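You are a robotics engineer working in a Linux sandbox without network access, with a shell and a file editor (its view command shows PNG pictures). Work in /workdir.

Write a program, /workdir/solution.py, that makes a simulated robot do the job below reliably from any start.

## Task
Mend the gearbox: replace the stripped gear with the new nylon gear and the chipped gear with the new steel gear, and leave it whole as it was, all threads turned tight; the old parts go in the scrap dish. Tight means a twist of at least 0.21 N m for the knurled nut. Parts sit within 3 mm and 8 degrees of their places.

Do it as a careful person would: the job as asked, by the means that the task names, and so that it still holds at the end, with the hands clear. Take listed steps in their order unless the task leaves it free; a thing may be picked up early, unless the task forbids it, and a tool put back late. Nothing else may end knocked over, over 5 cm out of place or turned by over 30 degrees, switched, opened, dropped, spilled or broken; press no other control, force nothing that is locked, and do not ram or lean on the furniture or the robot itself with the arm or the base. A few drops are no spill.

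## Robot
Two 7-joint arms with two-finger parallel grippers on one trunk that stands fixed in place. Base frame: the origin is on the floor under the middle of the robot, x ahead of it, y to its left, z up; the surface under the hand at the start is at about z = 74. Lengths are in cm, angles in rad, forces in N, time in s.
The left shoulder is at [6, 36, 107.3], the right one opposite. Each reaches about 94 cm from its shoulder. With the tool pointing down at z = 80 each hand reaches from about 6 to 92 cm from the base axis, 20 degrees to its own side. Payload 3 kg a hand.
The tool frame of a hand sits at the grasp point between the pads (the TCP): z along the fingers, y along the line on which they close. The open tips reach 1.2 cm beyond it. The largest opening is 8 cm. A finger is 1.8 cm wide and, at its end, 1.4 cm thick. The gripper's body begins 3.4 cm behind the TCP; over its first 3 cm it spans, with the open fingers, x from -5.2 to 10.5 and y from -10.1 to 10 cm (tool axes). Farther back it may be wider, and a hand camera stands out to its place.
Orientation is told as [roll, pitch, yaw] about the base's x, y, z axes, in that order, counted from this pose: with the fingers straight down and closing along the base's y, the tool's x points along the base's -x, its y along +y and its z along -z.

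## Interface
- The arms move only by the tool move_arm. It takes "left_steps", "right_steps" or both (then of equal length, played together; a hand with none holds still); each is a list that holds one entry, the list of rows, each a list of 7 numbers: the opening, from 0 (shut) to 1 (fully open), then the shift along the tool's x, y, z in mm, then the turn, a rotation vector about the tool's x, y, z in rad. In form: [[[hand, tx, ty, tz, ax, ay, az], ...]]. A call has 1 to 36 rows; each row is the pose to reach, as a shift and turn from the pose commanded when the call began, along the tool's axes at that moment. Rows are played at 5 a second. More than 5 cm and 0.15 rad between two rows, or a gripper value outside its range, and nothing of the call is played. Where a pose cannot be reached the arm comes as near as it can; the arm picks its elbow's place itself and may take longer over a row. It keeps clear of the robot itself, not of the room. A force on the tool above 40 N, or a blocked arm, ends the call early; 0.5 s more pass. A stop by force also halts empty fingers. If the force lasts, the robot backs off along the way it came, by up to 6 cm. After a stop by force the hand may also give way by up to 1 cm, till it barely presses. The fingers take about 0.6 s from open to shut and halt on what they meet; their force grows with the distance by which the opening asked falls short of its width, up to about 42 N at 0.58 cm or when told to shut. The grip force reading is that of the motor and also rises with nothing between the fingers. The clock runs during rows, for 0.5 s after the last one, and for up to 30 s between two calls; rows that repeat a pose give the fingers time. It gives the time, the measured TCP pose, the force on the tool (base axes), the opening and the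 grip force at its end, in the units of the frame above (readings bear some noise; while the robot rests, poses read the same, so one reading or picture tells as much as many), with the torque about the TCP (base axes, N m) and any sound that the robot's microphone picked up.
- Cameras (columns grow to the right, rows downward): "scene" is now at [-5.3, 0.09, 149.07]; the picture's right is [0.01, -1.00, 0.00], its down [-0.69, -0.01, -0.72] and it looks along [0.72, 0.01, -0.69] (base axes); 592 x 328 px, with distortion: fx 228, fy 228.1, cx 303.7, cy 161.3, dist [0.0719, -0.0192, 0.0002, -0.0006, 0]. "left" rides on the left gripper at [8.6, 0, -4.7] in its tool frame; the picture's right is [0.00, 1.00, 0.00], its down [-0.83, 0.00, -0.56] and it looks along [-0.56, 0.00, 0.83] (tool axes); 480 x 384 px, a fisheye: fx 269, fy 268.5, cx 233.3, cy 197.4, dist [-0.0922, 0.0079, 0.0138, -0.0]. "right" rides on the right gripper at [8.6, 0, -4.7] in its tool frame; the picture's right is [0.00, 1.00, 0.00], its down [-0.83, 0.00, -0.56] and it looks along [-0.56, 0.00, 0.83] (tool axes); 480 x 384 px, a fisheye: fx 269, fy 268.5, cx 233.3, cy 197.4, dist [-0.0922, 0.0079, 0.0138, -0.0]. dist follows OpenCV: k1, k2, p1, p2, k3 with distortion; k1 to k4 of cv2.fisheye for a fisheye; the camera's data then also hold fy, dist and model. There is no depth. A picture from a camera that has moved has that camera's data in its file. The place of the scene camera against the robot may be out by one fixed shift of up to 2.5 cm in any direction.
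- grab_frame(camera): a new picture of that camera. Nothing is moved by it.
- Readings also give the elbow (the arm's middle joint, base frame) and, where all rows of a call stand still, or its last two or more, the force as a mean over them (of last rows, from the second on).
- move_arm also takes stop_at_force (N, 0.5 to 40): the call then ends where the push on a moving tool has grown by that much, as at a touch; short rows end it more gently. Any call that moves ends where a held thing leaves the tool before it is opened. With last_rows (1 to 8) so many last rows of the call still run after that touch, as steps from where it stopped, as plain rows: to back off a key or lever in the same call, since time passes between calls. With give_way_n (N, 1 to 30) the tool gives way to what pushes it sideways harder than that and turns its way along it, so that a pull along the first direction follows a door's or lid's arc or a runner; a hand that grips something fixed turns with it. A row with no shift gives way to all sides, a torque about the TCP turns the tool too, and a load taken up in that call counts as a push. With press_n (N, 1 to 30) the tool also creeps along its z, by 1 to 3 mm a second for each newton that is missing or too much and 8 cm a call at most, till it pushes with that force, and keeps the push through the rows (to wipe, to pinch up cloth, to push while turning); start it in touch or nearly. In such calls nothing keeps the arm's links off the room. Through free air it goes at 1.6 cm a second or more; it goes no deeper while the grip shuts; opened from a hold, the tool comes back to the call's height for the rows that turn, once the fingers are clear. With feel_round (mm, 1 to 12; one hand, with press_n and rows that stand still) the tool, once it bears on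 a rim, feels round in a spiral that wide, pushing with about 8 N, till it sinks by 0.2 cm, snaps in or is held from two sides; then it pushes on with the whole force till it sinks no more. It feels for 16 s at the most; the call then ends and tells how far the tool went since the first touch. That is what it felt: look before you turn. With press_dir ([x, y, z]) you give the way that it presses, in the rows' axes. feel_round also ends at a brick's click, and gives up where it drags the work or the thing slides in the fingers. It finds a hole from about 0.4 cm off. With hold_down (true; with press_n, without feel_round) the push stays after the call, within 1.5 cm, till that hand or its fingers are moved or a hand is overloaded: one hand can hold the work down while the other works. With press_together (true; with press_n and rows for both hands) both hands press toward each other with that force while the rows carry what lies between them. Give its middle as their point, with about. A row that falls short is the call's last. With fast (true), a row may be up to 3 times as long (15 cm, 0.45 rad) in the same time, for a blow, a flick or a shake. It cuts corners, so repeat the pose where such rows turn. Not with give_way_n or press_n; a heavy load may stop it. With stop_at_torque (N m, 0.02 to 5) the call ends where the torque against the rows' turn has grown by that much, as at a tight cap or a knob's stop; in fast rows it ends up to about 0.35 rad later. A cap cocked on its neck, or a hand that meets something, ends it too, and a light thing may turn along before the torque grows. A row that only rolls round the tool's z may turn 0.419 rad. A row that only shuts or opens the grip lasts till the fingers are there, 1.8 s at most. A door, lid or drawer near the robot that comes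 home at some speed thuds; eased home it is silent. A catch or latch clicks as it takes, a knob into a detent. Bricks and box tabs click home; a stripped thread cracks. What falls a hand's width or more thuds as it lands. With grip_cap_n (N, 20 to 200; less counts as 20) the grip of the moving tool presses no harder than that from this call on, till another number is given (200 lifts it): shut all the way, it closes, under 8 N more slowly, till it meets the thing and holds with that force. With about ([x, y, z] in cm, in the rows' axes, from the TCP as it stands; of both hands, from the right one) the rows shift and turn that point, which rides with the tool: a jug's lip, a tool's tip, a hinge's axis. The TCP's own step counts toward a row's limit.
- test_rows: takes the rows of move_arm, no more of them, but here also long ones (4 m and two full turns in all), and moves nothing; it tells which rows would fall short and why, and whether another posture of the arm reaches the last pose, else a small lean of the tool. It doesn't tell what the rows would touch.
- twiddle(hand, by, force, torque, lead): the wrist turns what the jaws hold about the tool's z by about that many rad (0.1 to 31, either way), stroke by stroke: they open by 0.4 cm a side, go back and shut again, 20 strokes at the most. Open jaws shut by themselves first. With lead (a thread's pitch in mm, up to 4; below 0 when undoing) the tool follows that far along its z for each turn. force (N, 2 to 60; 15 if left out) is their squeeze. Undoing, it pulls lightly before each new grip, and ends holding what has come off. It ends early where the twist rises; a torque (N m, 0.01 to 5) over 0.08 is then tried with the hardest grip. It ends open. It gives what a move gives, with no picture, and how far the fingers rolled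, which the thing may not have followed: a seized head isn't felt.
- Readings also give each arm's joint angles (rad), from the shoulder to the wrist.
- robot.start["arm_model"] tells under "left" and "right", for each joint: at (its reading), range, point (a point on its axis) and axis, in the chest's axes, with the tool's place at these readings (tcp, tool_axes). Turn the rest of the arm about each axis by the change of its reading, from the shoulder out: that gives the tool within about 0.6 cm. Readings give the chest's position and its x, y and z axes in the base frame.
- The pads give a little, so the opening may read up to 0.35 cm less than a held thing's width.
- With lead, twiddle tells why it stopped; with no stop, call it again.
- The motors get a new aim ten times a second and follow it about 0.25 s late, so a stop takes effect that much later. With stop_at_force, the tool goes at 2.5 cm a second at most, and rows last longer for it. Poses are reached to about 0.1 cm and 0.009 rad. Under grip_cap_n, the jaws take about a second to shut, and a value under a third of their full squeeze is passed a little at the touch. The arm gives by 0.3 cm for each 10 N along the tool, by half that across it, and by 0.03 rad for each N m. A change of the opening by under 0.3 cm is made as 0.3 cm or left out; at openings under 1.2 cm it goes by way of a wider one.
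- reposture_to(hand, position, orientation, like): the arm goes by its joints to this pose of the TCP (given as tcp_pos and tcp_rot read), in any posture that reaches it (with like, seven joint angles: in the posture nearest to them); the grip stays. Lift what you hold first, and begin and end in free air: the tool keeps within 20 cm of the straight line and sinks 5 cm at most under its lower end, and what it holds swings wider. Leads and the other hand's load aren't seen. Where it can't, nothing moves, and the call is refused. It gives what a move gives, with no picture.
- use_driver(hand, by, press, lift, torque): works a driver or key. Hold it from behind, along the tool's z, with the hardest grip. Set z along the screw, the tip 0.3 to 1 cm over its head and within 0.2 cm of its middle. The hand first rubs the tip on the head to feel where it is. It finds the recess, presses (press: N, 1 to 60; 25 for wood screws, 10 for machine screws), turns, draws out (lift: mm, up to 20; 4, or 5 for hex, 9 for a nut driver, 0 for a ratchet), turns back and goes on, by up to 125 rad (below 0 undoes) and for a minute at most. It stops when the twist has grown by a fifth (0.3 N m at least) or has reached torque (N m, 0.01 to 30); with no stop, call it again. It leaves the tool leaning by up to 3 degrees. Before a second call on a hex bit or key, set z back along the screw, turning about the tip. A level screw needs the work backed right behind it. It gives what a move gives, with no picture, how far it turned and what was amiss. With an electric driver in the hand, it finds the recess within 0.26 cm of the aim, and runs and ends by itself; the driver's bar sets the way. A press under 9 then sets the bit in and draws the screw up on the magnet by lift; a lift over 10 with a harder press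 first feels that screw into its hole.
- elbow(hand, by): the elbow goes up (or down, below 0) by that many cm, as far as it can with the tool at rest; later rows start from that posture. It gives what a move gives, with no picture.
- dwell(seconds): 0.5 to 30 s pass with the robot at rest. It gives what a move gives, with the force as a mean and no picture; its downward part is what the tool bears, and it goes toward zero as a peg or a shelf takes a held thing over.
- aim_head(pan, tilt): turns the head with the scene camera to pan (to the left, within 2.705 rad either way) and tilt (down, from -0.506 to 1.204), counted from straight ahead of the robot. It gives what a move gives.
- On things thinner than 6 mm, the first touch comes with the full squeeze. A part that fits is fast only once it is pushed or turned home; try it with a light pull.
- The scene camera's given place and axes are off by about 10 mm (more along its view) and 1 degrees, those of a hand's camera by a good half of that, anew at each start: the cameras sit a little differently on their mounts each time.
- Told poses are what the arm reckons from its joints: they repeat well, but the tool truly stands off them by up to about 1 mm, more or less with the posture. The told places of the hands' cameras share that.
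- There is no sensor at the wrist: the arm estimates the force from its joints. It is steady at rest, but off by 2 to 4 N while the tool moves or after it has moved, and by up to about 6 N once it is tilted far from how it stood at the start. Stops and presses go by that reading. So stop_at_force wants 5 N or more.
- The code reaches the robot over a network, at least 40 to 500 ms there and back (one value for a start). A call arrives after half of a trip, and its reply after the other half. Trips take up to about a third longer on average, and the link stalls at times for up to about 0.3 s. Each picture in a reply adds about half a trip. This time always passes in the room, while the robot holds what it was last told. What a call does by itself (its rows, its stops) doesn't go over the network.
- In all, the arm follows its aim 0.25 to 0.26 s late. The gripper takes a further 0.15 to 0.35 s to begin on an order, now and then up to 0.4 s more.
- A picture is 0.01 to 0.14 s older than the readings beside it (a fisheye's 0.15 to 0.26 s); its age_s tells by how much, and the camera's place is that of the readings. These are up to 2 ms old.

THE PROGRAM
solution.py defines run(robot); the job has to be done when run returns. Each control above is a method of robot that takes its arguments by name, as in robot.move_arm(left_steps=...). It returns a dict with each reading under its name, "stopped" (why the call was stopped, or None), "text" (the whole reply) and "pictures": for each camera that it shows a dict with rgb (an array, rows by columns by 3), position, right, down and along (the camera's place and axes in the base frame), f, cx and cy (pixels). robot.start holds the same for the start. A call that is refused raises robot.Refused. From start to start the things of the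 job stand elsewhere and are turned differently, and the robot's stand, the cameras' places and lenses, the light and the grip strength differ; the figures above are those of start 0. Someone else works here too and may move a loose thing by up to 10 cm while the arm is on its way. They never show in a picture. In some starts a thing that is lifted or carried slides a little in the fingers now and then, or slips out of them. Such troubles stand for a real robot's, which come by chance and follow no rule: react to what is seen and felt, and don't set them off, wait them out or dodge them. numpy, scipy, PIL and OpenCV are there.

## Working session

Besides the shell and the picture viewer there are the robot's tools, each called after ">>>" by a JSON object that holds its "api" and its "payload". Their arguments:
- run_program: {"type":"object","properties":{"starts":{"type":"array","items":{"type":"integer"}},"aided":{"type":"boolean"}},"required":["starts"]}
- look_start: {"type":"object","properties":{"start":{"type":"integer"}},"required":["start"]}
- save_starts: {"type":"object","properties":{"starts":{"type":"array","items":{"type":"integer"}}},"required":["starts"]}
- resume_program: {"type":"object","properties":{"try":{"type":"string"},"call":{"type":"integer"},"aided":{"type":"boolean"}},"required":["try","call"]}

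Start 0 reads:
clock: 0.0
left_tcp_pos: [48.27, 27.27, 104.42]
left_tcp_rot: [0.0, 0.0, -0.002]
left_ft_force: [-0.2, 0.3, -0.1]
left_ft_torque: [-0.04, 0.0, -0.01]
left_finger_gap: 8.01
left_finger_force: 0.1
left_joint angles: [0.079, -0.321, 0.12, 2.485, 0.045, 0.974, 0.166]
left_elbow: [3.81, 35.2, 139.9]
right_tcp_pos: [61.75, -11.5, 101.73]
right_tcp_rot: [0.0, 0.0, -0.001]
right_ft_force: [0.1, 0.1, 0.0]
right_ft_torque: [-0.01, 0.01, 0.0]
right_finger_gap: 8.01
right_finger_force: 0.0
right_joint angles: [0.347, 0.234, 0.072, 1.906, -0.019, 1.002, 0.428]
right_elbow: [20.2, -30.21, 136.09]
chest position: [0.0, -0.0, 107.3]
chest axes: [[1.0, -0.0004, 0.0], [0.0004, 1.0, 0.0], [0.0, 0.0, 1.0]]
head pan, tilt: [0.009, 0.768]
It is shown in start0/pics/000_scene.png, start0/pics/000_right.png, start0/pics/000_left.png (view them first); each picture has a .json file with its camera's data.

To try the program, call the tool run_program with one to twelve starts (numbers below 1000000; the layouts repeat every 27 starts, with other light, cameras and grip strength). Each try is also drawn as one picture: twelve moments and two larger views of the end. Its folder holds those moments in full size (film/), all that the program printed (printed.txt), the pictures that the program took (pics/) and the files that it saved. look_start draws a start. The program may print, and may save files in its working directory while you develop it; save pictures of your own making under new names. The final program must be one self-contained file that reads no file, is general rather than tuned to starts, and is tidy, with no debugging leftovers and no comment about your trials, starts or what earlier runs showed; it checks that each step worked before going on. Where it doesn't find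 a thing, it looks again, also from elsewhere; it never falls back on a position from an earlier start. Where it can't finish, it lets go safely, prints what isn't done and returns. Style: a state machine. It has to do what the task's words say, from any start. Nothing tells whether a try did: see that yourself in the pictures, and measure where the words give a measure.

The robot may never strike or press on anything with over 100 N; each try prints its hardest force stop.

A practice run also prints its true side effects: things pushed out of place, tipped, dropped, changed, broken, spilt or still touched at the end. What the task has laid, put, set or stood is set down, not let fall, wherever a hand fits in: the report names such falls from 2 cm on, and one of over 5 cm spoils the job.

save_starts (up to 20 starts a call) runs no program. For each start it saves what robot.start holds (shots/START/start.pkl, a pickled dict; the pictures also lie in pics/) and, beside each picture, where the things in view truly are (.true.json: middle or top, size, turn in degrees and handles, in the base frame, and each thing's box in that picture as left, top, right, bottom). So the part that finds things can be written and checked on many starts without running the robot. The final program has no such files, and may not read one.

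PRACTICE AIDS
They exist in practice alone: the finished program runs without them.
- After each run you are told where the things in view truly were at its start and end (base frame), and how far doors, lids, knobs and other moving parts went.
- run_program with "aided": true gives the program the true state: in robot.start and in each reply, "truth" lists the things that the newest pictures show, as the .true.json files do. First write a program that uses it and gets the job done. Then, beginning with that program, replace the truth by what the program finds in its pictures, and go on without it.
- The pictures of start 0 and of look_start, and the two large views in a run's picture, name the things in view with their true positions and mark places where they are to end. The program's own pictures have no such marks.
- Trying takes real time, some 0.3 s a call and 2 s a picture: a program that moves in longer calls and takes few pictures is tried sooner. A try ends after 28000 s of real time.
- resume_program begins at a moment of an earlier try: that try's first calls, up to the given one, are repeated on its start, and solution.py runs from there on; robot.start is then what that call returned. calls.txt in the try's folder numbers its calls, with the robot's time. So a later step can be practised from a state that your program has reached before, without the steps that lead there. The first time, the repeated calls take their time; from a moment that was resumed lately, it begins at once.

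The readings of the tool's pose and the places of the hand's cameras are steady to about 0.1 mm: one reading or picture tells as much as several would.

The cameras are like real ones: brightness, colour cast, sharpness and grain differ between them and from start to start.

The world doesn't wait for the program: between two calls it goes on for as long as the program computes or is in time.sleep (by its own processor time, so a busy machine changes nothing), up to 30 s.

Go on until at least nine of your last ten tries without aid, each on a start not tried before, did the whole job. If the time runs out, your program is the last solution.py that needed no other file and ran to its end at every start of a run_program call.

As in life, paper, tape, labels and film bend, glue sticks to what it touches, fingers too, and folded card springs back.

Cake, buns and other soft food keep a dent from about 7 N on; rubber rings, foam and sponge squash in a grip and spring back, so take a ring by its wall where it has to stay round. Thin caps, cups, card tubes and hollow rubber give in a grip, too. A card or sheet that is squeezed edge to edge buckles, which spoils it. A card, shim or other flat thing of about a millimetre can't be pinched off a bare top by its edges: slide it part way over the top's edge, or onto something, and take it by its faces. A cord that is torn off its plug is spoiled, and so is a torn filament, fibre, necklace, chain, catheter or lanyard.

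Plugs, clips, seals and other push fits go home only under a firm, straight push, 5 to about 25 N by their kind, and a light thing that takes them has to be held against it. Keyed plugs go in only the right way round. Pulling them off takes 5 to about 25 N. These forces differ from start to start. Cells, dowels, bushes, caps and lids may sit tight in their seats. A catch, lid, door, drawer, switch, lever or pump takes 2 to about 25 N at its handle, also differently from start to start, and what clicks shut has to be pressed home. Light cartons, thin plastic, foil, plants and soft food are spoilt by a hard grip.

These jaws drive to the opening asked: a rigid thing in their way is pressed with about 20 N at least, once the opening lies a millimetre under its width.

```bash
cd /workdir; ls -laR . | head -50; cat start0/pics/*.json; nproc; free -g; python3 -c "import cv2, scipy, numpy; print(cv2.__version__, scipy.__version__, numpy.__version__)"
```

```text
.:
total 16
drwxr-xr-x  4 agent agent 4096 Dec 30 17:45 .
drwxr-xr-x 22 root  root  4096 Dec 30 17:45 ..
drwxr-xr-x  2 agent agent 4096 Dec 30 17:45 pics
drwxr-xr-x  3 agent agent 4096 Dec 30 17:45 start0

./pics:
total 8
drwxr-xr-x 2 agent agent 4096 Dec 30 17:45 .
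drwxr-xr-x 4 agent agent 4096 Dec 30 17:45 ..

./start0:
total 12
drwxr-xr-x 3 agent agent 4096 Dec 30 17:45 .
drwxr-xr-x 4 agent agent 4096 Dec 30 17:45 ..
drwxr-xr-x 2 agent agent 4096 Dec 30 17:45 pics

./start0/pics:
total 704
drwxr-xr-x 2 agent agent   4096 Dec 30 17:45 .
drwxr-xr-x 3 agent agent   4096 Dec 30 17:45 ..
-rw-r--r-- 1 agent agent    268 Jan  1  1970 000_left.json
-rw-r--r-- 1 agent agent 224230 Jan  1  1970 000_left.png
-rw-r--r-- 1 agent agent    266 Jan  1  1970 000_right.json
-rw-r--r-- 1 agent agent 214501 Jan  1  1970 000_right.png
-rw-r--r-- 1 agent agent    270 Jan  1  1970 000_scene.json
-rw-r--r-- 1 agent agent 255089 Jan  1  1970 000_scene.png
{"position": [39.71, 27.31, 109.14], "right": [0.0013, 1.0, 0.0006], "down": [0.8262, -0.0015, 0.5634], "along": [0.5634, -0.0003, -0.8262], "f": 269.0, "cx": 233.3, "cy": 197.4, "fy": 268.5, "dist": [-0.0922, 0.0079, 0.0138, -0.0], "model": "fisheye", "age_s": 0.193}{"position": [53.17, -11.49, 106.47], "right": [0.0014, 1.0, 0.0009], "down": [0.8262, -0.0017, 0.5633], "along": [0.5633, -0.0, -0.8262], "f": 269.0, "cx": 233.3, "cy": 197.4, "fy": 268.5, "dist": [-0.0922, 0.0079, 0.0138, -0.0], "model": "fisheye", "age_s": 0.186}{"position": [-5.3, 0.09, 149.07], "right": [0.0081, -1.0, 0.0], "down": [-0.6942, -0.0057, -0.7198], "along": [0.7198, 0.0059, -0.6942], "f": 228.0, "cx": 303.7, "cy": 161.3, "fy": 228.1, "dist": [0.0719, -0.0192, 0.0002, -0.0006, 0], "model": "radial", "age_s": 0.019}2
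               total        used        free      shared  buff/cache   available
Mem:               3           0           3           0           0           3
Swap:              0           0           0
4.12.0 1.16.1 2.3.5
```

View /workdir/start0/pics/000_scene.png

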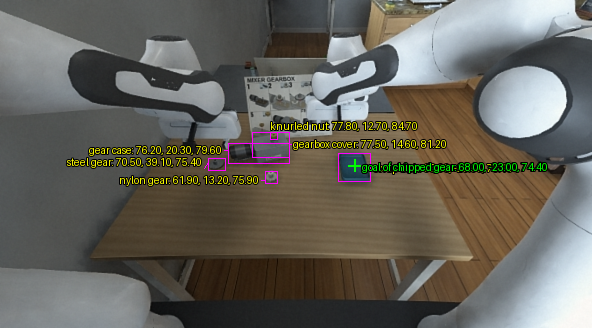

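View /workdir/start0/pics/000_right.png

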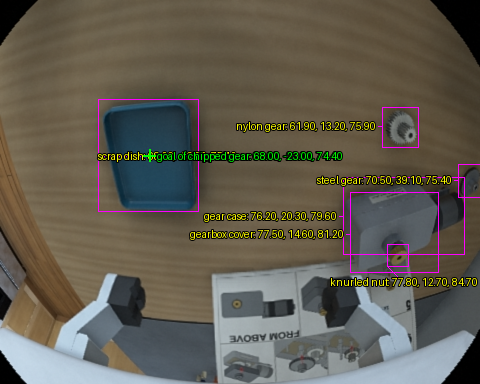

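View /workdir/start0/pics/000_left.png

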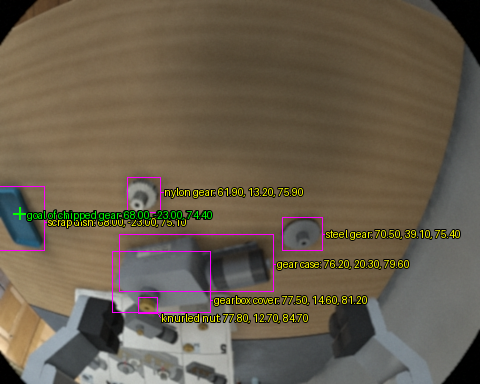

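>>> {"api": "save_starts", "payload": {"starts": [0,1,2,3,4,5,6,7,8,9,10,11,12,13,14,15,16,17,18,19]}}

```text
shots/0: start.pkl, pics/000_scene.true.json, pics/000_right.true.json, pics/000_left.true.json
shots/1: start.pkl, pics/000_scene.true.json, pics/000_right.true.json, pics/000_left.true.json
shots/2: start.pkl, pics/000_scene.true.json, pics/000_right.true.json, pics/000_left.true.json
shots/3: start.pkl, pics/000_scene.true.json, pics/000_right.true.json, pics/000_left.true.json
shots/4: start.pkl, pics/000_scene.true.json, pics/000_right.true.json, pics/000_left.true.json
shots/5: start.pkl, pics/000_scene.true.json, pics/000_right.true.json, pics/000_left.true.json
shots/6: start.pkl, pics/000_scene.true.json, pics/000_right.true.json, pics/000_left.true.json
shots/7: start.pkl, pics/000_scene.true.json, pics/000_right.true.json, pics/000_left.true.json
shots/8: start.pkl, pics/000_scene.true.json, pics/000_right.true.json, pics/000_left.true.json
shots/9: start.pkl, pics/000_scene.true.json, pics/000_right.true.json, pics/000_left.true.json
shots/10: start.pkl, pics/000_scene.true.json, pics/000_right.true.json, pics/000_left.true.json
shots/11: start.pkl, pics/000_scene.true.json, pics/000_right.true.json, pics/000_left.true.json
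shots/12: start.pkl, pics/000_scene.true.json, pics/000_right.true.json, pics/000_left.true.json
shots/13: start.pkl, pics/000_scene.true.json, pics/000_right.true.json, pics/000_left.true.json
shots/14: start.pkl, pics/000_scene.true.json, pics/000_right.true.json, pics/000_left.true.json
shots/15: start.pkl, pics/000_scene.true.json, pics/000_right.true.json, pics/000_left.true.json
shots/16: start.pkl, pics/000_scene.true.json, pics/000_right.true.json, pics/000_left.true.json
shots/17: start.pkl, pics/000_scene.true.json, pics/000_right.true.json, pics/000_left.true.json
shots/18: start.pkl, pics/000_scene.true.json, pics/000_right.true.json, pics/000_left.true.json
shots/19: start.pkl, pics/000_scene.true.json, pics/000_right.true.json, pics/000_left.true.json
```

>>> {"api": "look_start", "payload": {"start": 1}}

```text
clock: 0.0
left_tcp_pos: [54.45, 12.75, 102.01]
left_tcp_rot: [0.0, 0.0, 0.0]
left_ft_force: [-0.3, 0.2, -0.4]
left_ft_torque: [0.02, -0.03, 0.01]
left_finger_gap: 8.0
left_finger_force: 0.0
left_joint angles: [0.356, 0.024, 0.093, 2.176, -0.002, 0.939, 0.449]
left_elbow: [14.21, 32.18, 138.69]
right_tcp_pos: [50.25, -30.54, 101.32]
right_tcp_rot: [0.0, -0.002, -0.002]
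right_ft_force: [0.0, 0.0, 0.0]
right_ft_torque: [-0.01, 0.01, -0.01]
right_finger_gap: 8.0
right_finger_force: 0.0
right_joint angles: [0.042, -0.23, 0.08, 2.485, 0.024, 0.885, 0.106]
right_elbow: [6.72, -35.3, 139.88]
chest position: [-0.01, -0.01, 107.31]
chest axes: [[1.0, -0.0004, 0.0], [0.0004, 1.0, 0.0], [0.0, 0.0, 1.0]]
head pan, tilt: [0.009, 0.759]
pictures: runs/002_start1/pics/000_scene.png, runs/002_start1/pics/000_right.png, runs/002_start1/pics/000_left.png
```

```bash
cd /workdir; ls shots/0 shots/0/pics; cat shots/0/pics/000_left.true.json; echo; cat shots/0/pics/000_scene.true.json; echo; python3 -c "
import pickle
d=pickle.load(open('shots/0/start.pkl','rb'))
for k,v in d.items():
    if k=='pictures':
        for c,p in v.items():
            print(c,{kk:(vv if kk!='rgb' else vv.shape) for kk,vv in p.items()})
    else: print(k,repr(v))
"
```

```text
shots/0:
pics
start.pkl

shots/0/pics:
000_left.json
000_left.png
000_left.true.json
000_right.json
000_right.png
000_right.true.json
000_scene.json
000_scene.png
000_scene.true.json
{"time_s": 0.0, "things": [{"name": "gear case", "centre": [76.2, 20.3, 79.6], "size": [26.7, 10.6, 11.1], "yaw": -73.0, "tilt": 0, "foot_top_z": [74.0, 85.1], "box": [119, 234, 273, 291]}, {"name": "nylon gear", "centre": [61.9, 13.2, 75.9], "size": [4.8, 4.8, 3.8], "yaw": -80.0, "tilt": 0, "foot_top_z": [74.0, 77.8], "box": [127, 177, 160, 212]}, {"name": "steel gear", "centre": [70.5, 39.1, 75.4], "size": [6.7, 6.7, 2.8], "yaw": -95.0, "tilt": 0, "foot_top_z": [74.0, 76.8], "box": [282, 217, 322, 250]}, {"name": "gearbox cover", "centre": [77.5, 14.6, 81.2], "size": [15.2, 9.6, 5.2], "yaw": -73.0, "tilt": 0, "foot_top_z": [78.6, 83.8], "box": [112, 251, 210, 312]}, {"name": "knurled nut", "centre": [77.8, 12.7, 84.7], "size":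 [3.0, 3.0, 1.9], "yaw": -73.0, "tilt": 0, "foot_top_z": [83.8, 85.7], "box": [138, 297, 157, 313]}, {"name": "scrap", "top": [68.0, -23.0, 74.4], "size": [11.4, 15.4], "yaw": -90.0}, {"name": "scrap dish", "centre": [68.0, -23.0, 75.1], "size": [12.0, 16.0, 2.2], "yaw": -90.0, "tilt": 0, "foot_top_z": [74.0, 76.2], "box": [-10, 186, 44, 250]}]}
{"time_s": 0.0, "things": [{"name": "gear case", "centre": [76.2, 20.3, 79.6], "size": [26.7, 10.6, 11.1], "yaw": -73.0, "tilt": 0, "foot_top_z": [74.0, 85.1], "box": [228, 143, 289, 163]}, {"name": "nylon gear", "centre": [61.9, 13.2, 75.9], "size": [4.8, 4.8, 3.8], "yaw": -80.0, "tilt": 0, "foot_top_z": [74.0, 77.8], "box": [265, 171, 277, 183]}, {"name": "steel gear", "centre": [70.5, 39.1, 75.4], "size": [6.7, 6.7, 2.8], "yaw": -95.0, "tilt": 0, "foot_top_z": [74.0, 76.8], "box": [208, 158, 225, 170]}, {"name": "gearbox cover", "centre": [77.5, 14.6, 81.2], "size": [15.2, 9.6, 5.2], "yaw": -73.0, "tilt": 0, "foot_top_z": [78.6, 83.8], "box": [252, 132, 289, 157]}, {"name": "knurled nut", "centre": [77.8, 12.7, 84.7], "size": [3.0, 3.0, 1.9], "yaw": -73.0, "tilt": 0, "foot_top_z": [83.8, 85.7], "box": [270, 132, 277, 139]}, {"name": "scrap", "top": [68.0, -23.0, 74.4], "size": [11.4, 15.4], "yaw": -90.0}, {"name": "scrap dish", "centre": [68.0, -23.0, 75.1], "size": [12.0, 16.0, 2.2], "yaw": -90.0, "tilt": 0, "foot_top_z": [74.0, 76.2], "box": [338, 153, 370, 181]}]}
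stopped None
text 'clock: 0.0\nleft_tcp_pos: [48.27, 27.27, 104.42]\nleft_tcp_rot: [0.0, 0.0, -0.002]\nleft_ft_force: [-0.2, 0.3, -0.1]\nleft_ft_torque: [-0.04, 0.0, -0.01]\nleft_finger_gap: 8.01\nleft_finger_force: 0.1\nleft_joint angles: [0.079, -0.321, 0.12, 2.485, 0.045, 0.974, 0.166]\nleft_elbow: [3.81, 35.2, 139.9]\nright_tcp_pos: [61.75, -11.5, 101.73]\nright_tcp_rot: [0.0, 0.0, -0.001]\nright_ft_force: [0.1, 0.1, 0.0]\nright_ft_torque: [-0.01, 0.01, 0.0]\nright_finger_gap: 8.01\nright_finger_force: 0.0\nright_joint angles: [0.347, 0.234, 0.072, 1.906, -0.019, 1.002, 0.428]\nright_elbow: [20.2, -30.21, 136.09]\nchest position: [0.0, -0.0, 107.3]\nchest axes: [[1.0, -0.0004, 0.0], [0.0004, 1.0, 0.0], [0.0, 0.0, 1.0]]\nhead pan, tilt: [0.009, 0.768]'
clock 0.0
left_tcp_pos [48.27, 27.27, 104.42]
left_tcp_rot [0.0, 0.0, -0.002]
left_ft_force [-0.2, 0.3, -0.1]
left_ft_torque [-0.04, 0.0, -0.01]
left_finger_gap 8.01
left_finger_force 0.1
left_joint angles [0.079, -0.321, 0.12, 2.485, 0.045, 0.974, 0.166]
left_elbow [3.81, 35.2, 139.9]
right_tcp_pos [61.75, -11.5, 101.73]
right_tcp_rot [0.0, 0.0, -0.001]
right_ft_force [0.1, 0.1, 0.0]
right_ft_torque [-0.01, 0.01, 0.0]
right_finger_gap 8.01
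right_finger_force 0.0
right_joint angles [0.347, 0.234, 0.072, 1.906, -0.019, 1.002, 0.428]
right_elbow [20.2, -30.21, 136.09]
chest position [0.0, -0.0, 107.3]
chest axes [[1.0, -0.0004, 0.0], [0.0004, 1.0, 0.0], [0.0, 0.0, 1.0]]
head pan, tilt [0.009, 0.768]
scene {'position': array([-5.3000e+00,  9.0000e-02,  1.4907e+02]), 'right': array([ 0.0081, -1.    ,  0.    ]), 'down': array([-0.6942, -0.0057, -0.7198]), 'along': array([ 0.7198,  0.0059, -0.6942]), 'f': 228.0, 'cx': 303.7, 'cy': 161.3, 'fy': 228.1, 'dist': array([ 0.0719, -0.0192,  0.0002, -0.0006,  0.    ]), 'model': 'radial', 'age_s': 0.019, 'rgb': (328, 592, 3)}
right {'position': array([ 53.17, -11.49, 106.47]), 'right': array([1.4e-03, 1.0e+00, 9.0e-04]), 'down': array([ 0.8262, -0.0017,  0.5633]), 'along': array([ 0.5633, -0.    , -0.8262]), 'f': 269.0, 'cx': 233.3, 'cy': 197.4, 'fy': 268.5, 'dist': array([-0.0922,  0.0079,  0.0138, -0.    ]), 'model': 'fisheye', 'age_s': 0.186, 'rgb': (384, 480, 3)}
left {'position': array([ 39.71,  27.31, 109.14]), 'right': array([1.3e-03, 1.0e+00, 6.0e-04]), 'down': array([ 0.8262, -0.0015,  0.5634]), 'along': array([ 5.634e-01, -3.000e-04, -8.262e-01]), 'f': 269.0, 'cx': 233.3, 'cy': 197.4, 'fy': 268.5, 'dist': array([-0.0922,  0.0079,  0.0138, -0.    ]), 'model': 'fisheye', 'age_s': 0.193, 'rgb': (384, 480, 3)}
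arm_model {'left': {'at': [0.07802, -0.32079, 0.1206, 2.48622, 0.04608, 0.97407, 0.16616], 'range': [[-2.86234, 2.86234], [-1.72788, 1.72788], [-2.86234, 2.86234], [0.10472, 3.03687], [-2.86234, 2.86234], [-0.57596, 3.12414], [-3.64774, 2.07694]], 'point': [[6.0, 36.0, 0.0], [6.0, 36.0, 0.0], [-3.93, 36.78, 29.99], [3.74, 35.18, 32.57], [39.57, 28.77, 17.82], [39.57, 28.77, 17.82], [48.25, 27.3, 7.13]], 'axis': [[0.0, 0.0, -1.0], [0.0779, 0.997, 0.0], [0.3144, -0.0246, -0.949], [0.1912, 0.9808, 0.038], [-0.8159, 0.1373, 0.5616], [0.1659, 0.9861, -0.0001], [-0.0005, 0.0002, 1.0]], 'slides': [False, False, False, False, False, False, False], 'tcp': [48.26, 27.3, -2.87], 'tool_axes': [[-1.0, 0.0005, -0.0005], [0.0005, 1.0, -0.0002], [0.0005, -0.0002, -1.0]]}, 'right': {'at': [0.34732, 0.23353, 0.07156, 1.90642, -0.01972, 1.00199, 0.42813], 'range': [[-2.86234, 2.86234], [-1.72788, 1.72788], [-2.86234, 2.86234], [0.10472, 3.03687], [-2.86234, 2.86234], [-0.57596, 3.12414], [-3.64774, 2.07694]], 'point': [[6.0, -36.0, 0.0], [6.0, -36.0, 0.0], [12.87, -33.51, 30.74], [20.2, -30.23, 28.84], [53.76, -15.12, 15.12], [53.76, -15.12, 15.12], [61.77, -11.47, 4.42]], 'axis': [[0.0, 0.0, 1.0], [-0.3404, 0.9403, 0.0], [0.2176, 0.0788, 0.9729], [-0.405, 0.9142, 0.0165], [0.7669, 0.3494, -0.5384], [-0.4147, 0.91, 0.0], [0.0003, 0.0001, -1.0]], 'slides': [False, False, False, False, False, False, False], 'tcp': [61.77, -11.47, -5.58], 'tool_axes': [[-1.0, 0.0005, -0.0003], [0.0005, 1.0, 0.0001], [0.0003, 0.0001, -1.0]]}}
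```

View /workdir/runs/002_start1/pics/000_scene.png

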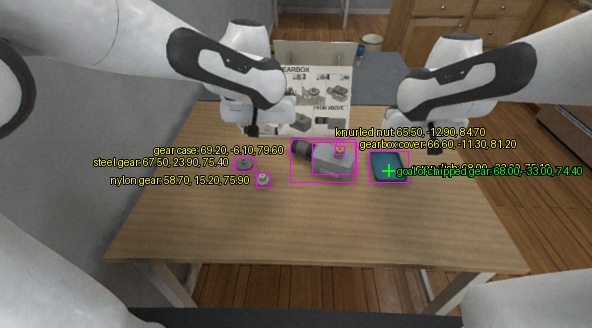

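>>> {"api": "save_starts", "payload": {"starts": [20,21,22,23,24,25,26,27,28,29,30,31,32,33,34,35,36,37,38,39]}}

```text
shots/20: start.pkl, pics/000_scene.true.json, pics/000_right.true.json, pics/000_left.true.json
shots/21: start.pkl, pics/000_scene.true.json, pics/000_right.true.json, pics/000_left.true.json
shots/22: start.pkl, pics/000_scene.true.json, pics/000_right.true.json, pics/000_left.true.json
shots/23: start.pkl, pics/000_scene.true.json, pics/000_right.true.json, pics/000_left.true.json
shots/24: start.pkl, pics/000_scene.true.json, pics/000_right.true.json, pics/000_left.true.json
shots/25: start.pkl, pics/000_scene.true.json, pics/000_right.true.json, pics/000_left.true.json
shots/26: start.pkl, pics/000_scene.true.json, pics/000_right.true.json, pics/000_left.true.json
shots/27: start.pkl, pics/000_scene.true.json, pics/000_right.true.json, pics/000_left.true.json
shots/28: start.pkl, pics/000_scene.true.json, pics/000_right.true.json, pics/000_left.true.json
shots/29: start.pkl, pics/000_scene.true.json, pics/000_right.true.json, pics/000_left.true.json
shots/30: start.pkl, pics/000_scene.true.json, pics/000_right.true.json, pics/000_left.true.json
shots/31: start.pkl, pics/000_scene.true.json, pics/000_right.true.json, pics/000_left.true.json
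shots/32: start.pkl, pics/000_scene.true.json, pics/000_right.true.json, pics/000_left.true.json
shots/33: start.pkl, pics/000_scene.true.json, pics/000_right.true.json, pics/000_left.true.json
shots/34: start.pkl, pics/000_scene.true.json, pics/000_right.true.json, pics/000_left.true.json
shots/35: start.pkl, pics/000_scene.true.json, pics/000_right.true.json, pics/000_left.true.json
shots/36: start.pkl, pics/000_scene.true.json, pics/000_right.true.json, pics/000_left.true.json
shots/37: start.pkl, pics/000_scene.true.json, pics/000_right.true.json, pics/000_left.true.json
shots/38: start.pkl, pics/000_scene.true.json, pics/000_right.true.json, pics/000_left.true.json
shots/39: start.pkl, pics/000_scene.true.json, pics/000_right.true.json, pics/000_left.true.json
```

```bash
cd /workdir; cat > tab.py <<'E'
import json,pickle,glob
for s in range(40):
    T={}
    for c in ['scene','left','right']:
        for t in json.load(open(f'shots/{s}/pics/000_{c}.true.json'))['things']:
            T[t['name']]=t
    d=pickle.load(open(f'shots/{s}/start.pkl','rb'))
    def f(n):
        if n not in T: return n+':--'
        t=T[n]; return f"{n[:6]}:{t['centre']} y{t['yaw']:.0f} s{t['size']}"
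    print(s, *[f(n) for n in ['gear case','gearbox cover','knurled nut']])
    print('    ', *[f(n) for n in ['nylon gear','steel gear','scrap dish']], [n for n in T if n not in ['gear case','gearbox cover','knurled nut','nylon gear','steel gear','scrap dish','scrap']], d['left_tcp_pos'], d['right_tcp_pos'])
E
python3 tab.py
```

```text
0 gear c:[76.2, 20.3, 79.6] y-73 s[26.7, 10.6, 11.1] gearbo:[77.5, 14.6, 81.2] y-73 s[15.2, 9.6, 5.2] knurle:[77.8, 12.7, 84.7] y-73 s[3.0, 3.0, 1.9]
     nylon :[61.9, 13.2, 75.9] y-80 s[4.8, 4.8, 3.8] steel :[70.5, 39.1, 75.4] y-95 s[6.7, 6.7, 2.8] scrap :[68.0, -23.0, 75.1] y-90 s[12.0, 16.0, 2.2] [] [48.27, 27.27, 104.42] [61.75, -11.5, 101.73]
1 gear c:[69.2, -6.1, 79.6] y-113 s[26.7, 10.6, 11.1] gearbo:[66.6, -11.3, 81.2] y-113 s[15.2, 9.6, 5.2] knurle:[65.5, -12.9, 84.7] y-113 s[3.0, 3.0, 1.9]
     nylon :[58.7, 15.2, 75.9] y-125 s[4.8, 4.8, 3.8] steel :[67.5, 23.9, 75.4] y-85 s[6.7, 6.7, 2.8] scrap :[68.0, -33.0, 75.1] y-90 s[12.0, 16.0, 2.2] [] [54.45, 12.75, 102.01] [50.25, -30.54, 101.32]
2 gear c:[71.3, 2.0, 79.6] y-129 s[26.7, 10.6, 11.1] gearbo:[67.3, -2.2, 81.2] y-129 s[15.2, 9.6, 5.2] knurle:[65.8, -3.4, 84.7] y-129 s[3.0, 3.0, 1.9]
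     nylon :[57.9, 23.0, 75.9] y-93 s[4.8, 4.8, 3.8] steel :[80.2, 33.5, 75.4] y-103 s[6.7, 6.7, 2.8] scrap :[68.0, -23.0, 75.1] y-90 s[12.0, 16.0, 2.2] ['leaflet'] [64.6, 23.76, 107.61] [56.92, -15.7, 105.63]
3 gear c:[77.0, 11.5, 79.6] y-127 s[26.7, 10.6, 11.1] gearbo:[73.1, 7.2, 81.2] y-127 s[15.2, 9.6, 5.2] knurle:[71.7, 5.9, 84.7] y-127 s[3.0, 3.0, 1.9]
     nylon :[53.0, 13.5, 75.9] y-130 s[4.8, 4.8, 3.8] steel :[72.8, 29.2, 75.4] y-105 s[6.7, 6.7, 2.8] scrap :[69.7, -17.6, 75.1] y-125 s[12.0, 16.0, 2.2] [] [53.03, 29.51, 108.66] [49.56, -18.06, 108.93]
4 gear c:[68.2, -9.1, 79.6] y-67 s[26.7, 10.6, 11.1] gearbo:[70.0, -14.5, 81.2] y-67 s[15.2, 9.6, 5.2] knurle:[70.5, -16.4, 84.7] y-67 s[3.0, 3.0, 1.9]
     nylon :[51.6, 9.7, 75.9] y-81 s[4.8, 4.8, 3.8] steel :[75.4, 25.0, 75.4] y-99 s[6.7, 6.7, 2.8] scrap :[68.0, -33.0, 75.1] y-90 s[12.0, 16.0, 2.2] [] [50.94, 13.95, 108.3] [52.05, -25.38, 104.38]
5 gear c:[75.1, -7.2, 79.6] y-48 s[26.7, 10.6, 11.1] gearbo:[78.6, -11.8, 81.2] y-48 s[15.2, 9.6, 5.2] knurle:[79.7, -13.4, 84.7] y-48 s[3.0, 3.0, 1.9]
     nylon :[74.7, 13.2, 75.9] y-107 s[4.8, 4.8, 3.8] steel :[70.1, 26.3, 75.4] y-79 s[6.7, 6.7, 2.8] scrap :[73.0, -33.0, 75.1] y-90 s[12.0, 16.0, 2.2] [] [57.32, 21.92, 105.6] [55.49, -30.03, 101.59]
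6 gear c:[74.1, 35.1, 79.6] y-72 s[26.7, 10.6, 11.1] gearbo:[75.4, 29.5, 81.2] y-72 s[15.2, 9.6, 5.2] knurle:[75.7, 27.6, 84.7] y-72 s[3.0, 3.0, 1.9]
     nylon :[58.9, 26.7, 75.9] y-78 s[4.8, 4.8, 3.8] steel :[64.9, 38.8, 75.4] y-69 s[6.7, 6.7, 2.8] scrap :[70.4, 4.1, 75.1] y-86 s[12.0, 16.0, 2.2] [] [50.75, 46.95, 103.12] [48.25, -5.44, 103.55]
7 gear c:[56.1, -1.0, 79.6] y-124 s[26.7, 10.6, 11.1] gearbo:[52.5, -5.5, 81.2] y-124 s[15.2, 9.6, 5.2] knurle:[51.2, -6.9, 84.7] y-124 s[3.0, 3.0, 1.9]
     nylon :[65.2, 21.7, 75.9] y-61 s[4.8, 4.8, 3.8] steel :[54.3, 30.0, 75.4] y-102 s[6.7, 6.7, 2.8] scrap :[63.0, -28.0, 75.1] y-90 s[12.0, 16.0, 2.2] ['leaflet'] [48.85, 19.75, 105.96] [62.76, -20.54, 108.39]
8 gear c:[64.0, -4.9, 79.6] y-99 s[26.7, 10.6, 11.1] gearbo:[62.6, -10.5, 81.2] y-99 s[15.2, 9.6, 5.2] knurle:[62.0, -12.3, 84.7] y-99 s[3.0, 3.0, 1.9]
     nylon :[78.4, 10.7, 75.9] y-66 s[4.8, 4.8, 3.8] steel :[80.5, 19.6, 75.4] y-102 s[6.7, 6.7, 2.8] scrap :[73.0, -28.0, 75.1] y-90 s[12.0, 16.0, 2.2] ['leaflet'] [65.15, 18.8, 105.32] [55.2, -31.19, 101.05]
9 gear c:[69.3, 28.0, 79.6] y-80 s[26.7, 10.6, 11.1] gearbo:[69.8, 22.2, 81.2] y-80 s[15.2, 9.6, 5.2] knurle:[69.9, 20.3, 84.7] y-80 s[3.0, 3.0, 1.9]
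     nylon :[54.8, 22.9, 75.9] y-68 s[4.8, 4.8, 3.8] steel :[61.4, 33.4, 75.4] y-101 s[6.7, 6.7, 2.8] scrap :[63.0, -28.0, 75.1] y-90 s[12.0, 16.0, 2.2] ['leaflet'] [40.52, 36.16, 108.98] [56.63, -10.43, 108.59]
10 gear c:[60.6, -1.3, 79.6] y-126 s[26.7, 10.6, 11.1] gearbo:[56.8, -5.7, 81.2] y-126 s[15.2, 9.6, 5.2] knurle:[55.5, -7.0, 84.7] y-126 s[3.0, 3.0, 1.9]
     nylon :[63.7, 20.6, 75.9] y-123 s[4.8, 4.8, 3.8] steel :[66.2, 29.9, 75.4] y-85 s[6.7, 6.7, 2.8] scrap :[63.0, -28.0, 75.1] y-90 s[12.0, 16.0, 2.2] [] [51.47, 21.78, 109.55] [50.64, -19.65, 106.41]
11 gear c:[72.7, -6.5, 79.6] y-111 s[26.7, 10.6, 11.1] gearbo:[70.2, -11.8, 81.2] y-111 s[15.2, 9.6, 5.2] knurle:[69.2, -13.4, 84.7] y-111 s[3.0, 3.0, 1.9]
     nylon :[56.7, 4.3, 75.9] y-107 s[4.8, 4.8, 3.8] steel :[72.6, 23.9, 75.4] y-86 s[6.7, 6.7, 2.8] scrap :[68.0, -33.0, 75.1] y-90 s[12.0, 16.0, 2.2] [] [58.33, 15.5, 110.58] [43.59, -28.46, 103.79]
12 gear c:[72.5, 0.1, 79.6] y-92 s[26.7, 10.6, 11.1] gearbo:[71.7, -5.6, 81.2] y-92 s[15.2, 9.6, 5.2] knurle:[71.4, -7.5, 84.7] y-92 s[3.0, 3.0, 1.9]
     nylon :[52.0, 21.3, 75.9] y-70 s[4.8, 4.8, 3.8] steel :[68.9, 19.6, 75.4] y-93 s[6.7, 6.7, 2.8] scrap :[63.0, -28.0, 75.1] y-90 s[12.0, 16.0, 2.2] [] [51.9, 26.36, 111.52] [61.5, -30.7, 105.2]
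13 gear c:[74.3, 5.9, 79.6] y-62 s[26.7, 10.6, 11.1] gearbo:[76.5, 0.6, 81.2] y-62 s[15.2, 9.6, 5.2] knurle:[77.2, -1.2, 84.7] y-62 s[3.0, 3.0, 1.9]
     nylon :[55.6, 31.7, 75.9] y-111 s[4.8, 4.8, 3.8] steel :[79.5, 36.6, 75.4] y-101 s[6.7, 6.7, 2.8] scrap :[68.0, -18.0, 75.1] y-90 s[12.0, 16.0, 2.2] [] [51.48, 30.63, 110.61] [59.49, -12.34, 101.77]
14 gear c:[73.8, -0.3, 79.6] y-123 s[26.7, 10.6, 11.1] gearbo:[70.3, -4.9, 81.2] y-123 s[15.2, 9.6, 5.2] knurle:[69.0, -6.3, 84.7] y-123 s[3.0, 3.0, 1.9]
     nylon :[57.4, 19.2, 75.9] y-105 s[4.8, 4.8, 3.8] steel :[76.6, 32.7, 75.4] y-105 s[6.7, 6.7, 2.8] scrap :[68.0, -23.0, 75.1] y-90 s[12.0, 16.0, 2.2] [] [52.55, 20.0, 109.72] [56.18, -24.93, 107.76]
15 gear c:[69.3, 28.3, 79.6] y-85 s[26.7, 10.6, 11.1] gearbo:[69.3, 22.5, 81.2] y-85 s[15.2, 9.6, 5.2] knurle:[69.2, 20.6, 84.7] y-85 s[3.0, 3.0, 1.9]
     nylon :[57.4, 25.4, 75.9] y-128 s[4.8, 4.8, 3.8] steel :[63.7, 34.5, 75.4] y-88 s[6.7, 6.7, 2.8] scrap :[64.3, -3.3, 75.1] y-137 s[12.0, 16.0, 2.2] [] [43.08, 31.57, 106.2] [51.31, -0.67, 107.76]
16 gear c:[73.5, 11.8, 79.6] y-85 s[26.7, 10.6, 11.1] gearbo:[73.5, 6.1, 81.2] y-85 s[15.2, 9.6, 5.2] knurle:[73.4, 4.1, 84.7] y-85 s[3.0, 3.0, 1.9]
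     nylon :[58.8, 15.3, 75.9] y-98 s[4.8, 4.8, 3.8] steel :[60.3, 25.7, 75.4] y-80 s[6.7, 6.7, 2.8] scrap :[68.0, -33.0, 75.1] y-90 s[12.0, 16.0, 2.2] [] [55.93, 22.85, 109.76] [60.82, -19.93, 103.0]
17 gear c:[65.2, -4.5, 79.6] y-126 s[26.7, 10.6, 11.1] gearbo:[61.4, -8.8, 81.2] y-126 s[15.2, 9.6, 5.2] knurle:[60.1, -10.2, 84.7] y-126 s[3.0, 3.0, 1.9]
     nylon :[75.9, 16.4, 75.9] y-80 s[4.8, 4.8, 3.8] steel :[71.2, 30.1, 75.4] y-77 s[6.7, 6.7, 2.8] scrap :[78.0, -33.0, 75.1] y-90 s[12.0, 16.0, 2.2] [] [54.76, 16.24, 109.97] [53.02, -22.74, 109.48]
18 gear c:[70.7, -5.0, 79.6] y-104 s[26.7, 10.6, 11.1] gearbo:[68.8, -10.5, 81.2] y-104 s[15.2, 9.6, 5.2] knurle:[68.1, -12.3, 84.7] y-104 s[3.0, 3.0, 1.9]
     nylon :[58.8, 14.6, 75.9] y-56 s[4.8, 4.8, 3.8] steel :[62.8, 25.2, 75.4] y-96 s[6.7, 6.7, 2.8] scrap :[68.0, -33.0, 75.1] y-90 s[12.0, 16.0, 2.2] [] [58.24, 16.7, 103.69] [44.25, -27.85, 104.5]
19 gear c:[75.4, -3.4, 79.6] y-75 s[26.7, 10.6, 11.1] gearbo:[76.4, -9.0, 81.2] y-75 s[15.2, 9.6, 5.2] knurle:[76.6, -11.0, 84.7] y-75 s[3.0, 3.0, 1.9]
     nylon :[57.8, 12.5, 75.9] y-54 s[4.8, 4.8, 3.8] steel :[62.0, 24.0, 75.4] y-90 s[6.7, 6.7, 2.8] scrap :[55.9, -1.0, 75.1] y104 s[12.0, 16.0, 2.2] [] [60.11, 30.5, 107.64] [58.68, -30.78, 107.17]
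20 gear c:[68.5, 25.1, 79.6] y-99 s[26.7, 10.6, 11.1] gearbo:[67.1, 19.5, 81.2] y-99 s[15.2, 9.6, 5.2] knurle:[66.5, 17.7, 84.7] y-99 s[3.0, 3.0, 1.9]
     nylon :[46.9, 27.6, 75.9] y-87 s[4.8, 4.8, 3.8] steel :[66.0, 44.7, 75.4] y-104 s[6.7, 6.7, 2.8] scrap :[63.0, -18.0, 75.1] y-90 s[12.0, 16.0, 2.2] [] [44.47, 43.11, 108.76] [48.08, -6.45, 104.23]
21 gear c:[69.8, -11.0, 79.6] y-130 s[26.7, 10.6, 11.1] gearbo:[65.7, -15.1, 81.2] y-130 s[15.2, 9.6, 5.2] knurle:[64.3, -16.3, 84.7] y-130 s[3.0, 3.0, 1.9]
     nylon :[55.8, 12.3, 75.9] y-121 s[4.8, 4.8, 3.8] steel :[71.2, 23.5, 75.4] y-93 s[6.7, 6.7, 2.8] scrap :[63.0, -33.0, 75.1] y-90 s[12.0, 16.0, 2.2] [] [60.66, 10.18, 110.96] [56.31, -36.3, 108.14]
22 gear c:[72.9, 4.9, 79.6] y-88 s[26.7, 10.6, 11.1] gearbo:[72.6, -0.9, 81.2] y-88 s[15.2, 9.6, 5.2] knurle:[72.3, -2.8, 84.7] y-88 s[3.0, 3.0, 1.9]
     nylon :[44.7, 4.4, 75.9] y-125 s[4.8, 4.8, 3.8] steel :[68.4, 13.7, 75.4] y-86 s[6.7, 6.7, 2.8] scrap :[64.3, -22.9, 75.1] y110 s[12.0, 16.0, 2.2] [] [63.28, 27.32, 102.97] [47.58, -19.86, 110.39]
23 gear c:[64.0, -5.8, 79.6] y-136 s[26.7, 10.6, 11.1] gearbo:[59.5, -9.4, 81.2] y-136 s[15.2, 9.6, 5.2] knurle:[57.9, -10.5, 84.7] y-136 s[3.0, 3.0, 1.9]
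     nylon :[51.6, 15.3, 75.9] y-97 s[4.8, 4.8, 3.8] steel :[68.6, 28.5, 75.4] y-93 s[6.7, 6.7, 2.8] scrap :[68.0, -28.0, 75.1] y-90 s[12.0, 16.0, 2.2] [] [57.18, 16.66, 103.58] [59.31, -30.15, 101.4]
24 gear c:[60.9, -12.8, 79.6] y-38 s[26.7, 10.6, 11.1] gearbo:[65.2, -16.7, 81.2] y-38 s[15.2, 9.6, 5.2] knurle:[66.5, -18.1, 84.7] y-38 s[3.0, 3.0, 1.9]
     nylon :[49.6, 11.3, 75.9] y-70 s[4.8, 4.8, 3.8] steel :[56.5, 23.3, 75.4] y-90 s[6.7, 6.7, 2.8] scrap :[63.0, -33.0, 75.1] y-90 s[12.0, 16.0, 2.2] ['leaflet'] [58.21, 17.79, 105.28] [43.49, -28.44, 105.89]
25 gear c:[80.7, -0.5, 79.6] y-121 s[26.7, 10.6, 11.1] gearbo:[77.3, -5.1, 81.2] y-121 s[15.2, 9.6, 5.2] knurle:[76.0, -6.6, 84.7] y-121 s[3.0, 3.0, 1.9]
     nylon :[68.3, 25.5, 75.9] y-85 s[4.8, 4.8, 3.8] steel :[78.6, 33.9, 75.4] y-100 s[6.7, 6.7, 2.8] scrap :[73.0, -28.0, 75.1] y-90 s[12.0, 16.0, 2.2] [] [49.96, 16.76, 106.65] [57.27, -29.47, 108.48]
26 gear c:[70.1, 21.8, 79.6] y-91 s[26.7, 10.6, 11.1] gearbo:[69.5, 16.1, 81.2] y-91 s[15.2, 9.6, 5.2] knurle:[69.2, 14.2, 84.7] y-91 s[3.0, 3.0, 1.9]
     nylon :[58.3, 26.5, 75.9] y-73 s[4.8, 4.8, 3.8] steel :[61.0, 35.1, 75.4] y-77 s[6.7, 6.7, 2.8] scrap :[60.2, -6.6, 75.1] y-174 s[12.0, 16.0, 2.2] ['leaflet'] [44.03, 38.67, 105.37] [64.96, -10.67, 103.2]
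27 gear c:[76.2, 20.3, 79.6] y-73 s[26.7, 10.6, 11.1] gearbo:[77.5, 14.6, 81.2] y-73 s[15.2, 9.6, 5.2] knurle:[77.8, 12.7, 84.7] y-73 s[3.0, 3.0, 1.9]
     nylon :[61.9, 13.2, 75.9] y-80 s[4.8, 4.8, 3.8] steel :[70.5, 39.1, 75.4] y-95 s[6.7, 6.7, 2.8] scrap :[68.0, -23.0, 75.1] y-90 s[12.0, 16.0, 2.2] [] [53.45, 41.81, 108.87] [47.91, -7.62, 102.78]
28 gear c:[69.2, -6.1, 79.6] y-113 s[26.7, 10.6, 11.1] gearbo:[66.6, -11.3, 81.2] y-113 s[15.2, 9.6, 5.2] knurle:[65.5, -12.9, 84.7] y-113 s[3.0, 3.0, 1.9]
     nylon :[58.7, 15.2, 75.9] y-125 s[4.8, 4.8, 3.8] steel :[67.5, 23.9, 75.4] y-85 s[6.7, 6.7, 2.8] scrap :[68.0, -33.0, 75.1] y-90 s[12.0, 16.0, 2.2] ['leaflet'] [62.34, 18.03, 108.73] [51.32, -32.22, 110.99]
29 gear c:[71.3, 2.0, 79.6] y-129 s[26.7, 10.6, 11.1] gearbo:[67.3, -2.2, 81.2] y-129 s[15.2, 9.6, 5.2] knurle:[65.8, -3.4, 84.7] y-129 s[3.0, 3.0, 1.9]
     nylon :[57.9, 23.0, 75.9] y-93 s[4.8, 4.8, 3.8] steel :[80.2, 33.5, 75.4] y-103 s[6.7, 6.7, 2.8] scrap :[68.0, -23.0, 75.1] y-90 s[12.0, 16.0, 2.2] [] [53.51, 20.16, 107.97] [56.0, -21.93, 103.45]
30 gear c:[77.0, 11.5, 79.6] y-127 s[26.7, 10.6, 11.1] gearbo:[73.1, 7.2, 81.2] y-127 s[15.2, 9.6, 5.2] knurle:[71.7, 5.9, 84.7] y-127 s[3.0, 3.0, 1.9]
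     nylon :[53.0, 13.5, 75.9] y-130 s[4.8, 4.8, 3.8] steel :[72.8, 29.2, 75.4] y-105 s[6.7, 6.7, 2.8] scrap :[69.7, -17.6, 75.1] y-125 s[12.0, 16.0, 2.2] [] [55.7, 31.11, 109.58] [66.74, -16.51, 111.88]
31 gear c:[68.2, -9.1, 79.6] y-67 s[26.7, 10.6, 11.1] gearbo:[70.0, -14.5, 81.2] y-67 s[15.2, 9.6, 5.2] knurle:[70.5, -16.4, 84.7] y-67 s[3.0, 3.0, 1.9]
     nylon :[51.6, 9.7, 75.9] y-81 s[4.8, 4.8, 3.8] steel :[75.4, 25.0, 75.4] y-99 s[6.7, 6.7, 2.8] scrap :[68.0, -33.0, 75.1] y-90 s[12.0, 16.0, 2.2] [] [53.2, 9.71, 106.27] [46.37, -25.37, 111.32]
32 gear c:[75.1, -7.3, 79.6] y-48 s[26.7, 10.6, 11.1] gearbo:[78.6, -11.9, 81.2] y-48 s[15.2, 9.6, 5.2] knurle:[79.7, -13.5, 84.7] y-48 s[3.0, 3.0, 1.9]
     nylon :[74.7, 13.2, 75.9] y-107 s[4.8, 4.8, 3.8] steel :[70.1, 26.2, 75.4] y-79 s[6.7, 6.7, 2.8] scrap :[73.0, -33.0, 75.1] y-90 s[12.0, 16.0, 2.2] [] [50.71, 22.03, 106.73] [50.47, -21.78, 102.98]
33 gear c:[74.1, 35.1, 79.6] y-72 s[26.7, 10.6, 11.1] gearbo:[75.4, 29.5, 81.2] y-72 s[15.2, 9.6, 5.2] knurle:[75.7, 27.6, 84.7] y-72 s[3.0, 3.0, 1.9]
     nylon :[58.9, 26.7, 75.9] y-78 s[4.8, 4.8, 3.8] steel :[64.9, 38.8, 75.4] y-69 s[6.7, 6.7, 2.8] scrap dish:-- [] [43.15, 51.38, 109.91] [40.96, 3.24, 108.79]
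34 gear c:[56.1, -1.0, 79.6] y-124 s[26.7, 10.6, 11.1] gearbo:[52.5, -5.5, 81.2] y-124 s[15.2, 9.6, 5.2] knurle:[51.2, -6.9, 84.7] y-124 s[3.0, 3.0, 1.9]
     nylon :[65.2, 21.7, 75.9] y-61 s[4.8, 4.8, 3.8] steel :[54.3, 30.0, 75.4] y-102 s[6.7, 6.7, 2.8] scrap :[63.0, -28.0, 75.1] y-90 s[12.0, 16.0, 2.2] [] [55.67, 21.56, 111.21] [60.79, -30.27, 109.94]
35 gear c:[64.0, -4.9, 79.6] y-99 s[26.7, 10.6, 11.1] gearbo:[62.6, -10.5, 81.2] y-99 s[15.2, 9.6, 5.2] knurle:[62.0, -12.3, 84.7] y-99 s[3.0, 3.0, 1.9]
     nylon :[78.4, 10.7, 75.9] y-66 s[4.8, 4.8, 3.8] steel :[80.5, 19.6, 75.4] y-102 s[6.7, 6.7, 2.8] scrap :[73.0, -28.0, 75.1] y-90 s[12.0, 16.0, 2.2] ['leaflet'] [62.89, 19.94, 107.22] [46.5, -24.19, 110.49]
36 gear c:[69.3, 28.0, 79.6] y-80 s[26.7, 10.6, 11.1] gearbo:[69.8, 22.2, 81.2] y-80 s[15.2, 9.6, 5.2] knurle:[69.9, 20.3, 84.7] y-80 s[3.0, 3.0, 1.9]
     nylon :[54.8, 22.9, 75.9] y-68 s[4.8, 4.8, 3.8] steel :[61.4, 33.4, 75.4] y-101 s[6.7, 6.7, 2.8] scrap :[63.0, -28.0, 75.1] y-90 s[12.0, 16.0, 2.2] [] [48.64, 34.0, 104.34] [48.28, -4.51, 101.02]
37 gear c:[60.6, -1.3, 79.6] y-126 s[26.7, 10.6, 11.1] gearbo:[56.8, -5.7, 81.2] y-126 s[15.2, 9.6, 5.2] knurle:[55.5, -7.0, 84.7] y-126 s[3.0, 3.0, 1.9]
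     nylon :[63.7, 20.6, 75.9] y-123 s[4.8, 4.8, 3.8] steel :[66.2, 29.9, 75.4] y-85 s[6.7, 6.7, 2.8] scrap :[63.0, -28.0, 75.1] y-90 s[12.0, 16.0, 2.2] [] [59.73, 29.22, 111.37] [61.74, -25.29, 105.42]
38 gear c:[72.7, -6.5, 79.6] y-111 s[26.7, 10.6, 11.1] gearbo:[70.2, -11.8, 81.2] y-111 s[15.2, 9.6, 5.2] knurle:[69.2, -13.4, 84.7] y-111 s[3.0, 3.0, 1.9]
     nylon :[56.7, 4.3, 75.9] y-107 s[4.8, 4.8, 3.8] steel :[72.6, 23.9, 75.4] y-86 s[6.7, 6.7, 2.8] scrap :[68.0, -33.0, 75.1] y-90 s[12.0, 16.0, 2.2] [] [61.87, 15.53, 102.39] [50.4, -23.25, 110.86]
39 gear c:[72.5, 0.1, 79.6] y-92 s[26.7, 10.6, 11.1] gearbo:[71.7, -5.6, 81.2] y-92 s[15.2, 9.6, 5.2] knurle:[71.4, -7.5, 84.7] y-92 s[3.0, 3.0, 1.9]
     nylon :[52.0, 21.3, 75.9] y-70 s[4.8, 4.8, 3.8] steel :[68.9, 19.6, 75.4] y-93 s[6.7, 6.7, 2.8] scrap :[63.0, -28.0, 75.1] y-90 s[12.0, 16.0, 2.2] ['leaflet'] [64.05, 24.54, 102.87] [47.14, -24.12, 101.52]
```

```bash
cd /workdir; cat > mont.py <<'E'
import sys,pickle,numpy as np,cv2
cam=sys.argv[1]; ss=list(map(int,sys.argv[2].split(','))); 
ims=[]
for s in ss:
    d=pickle.load(open(f'shots/{s}/start.pkl','rb'))
    im=d['pictures'][cam]['rgb'][:,:,::-1].copy()
    cv2.putText(im,str(s),(5,20),0,0.7,(0,255,255),2)
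    ims.append(im)
n=3
rows=[np.hstack(ims[i:i+n]) for i in range(0,len(ims),n)]
cv2.imwrite('/tmp/m.png',np.vstack(rows))
E
python3 mont.py scene 0,1,2,3,4,5,6,7,8,9,10,11
```

```text
(no output)
```

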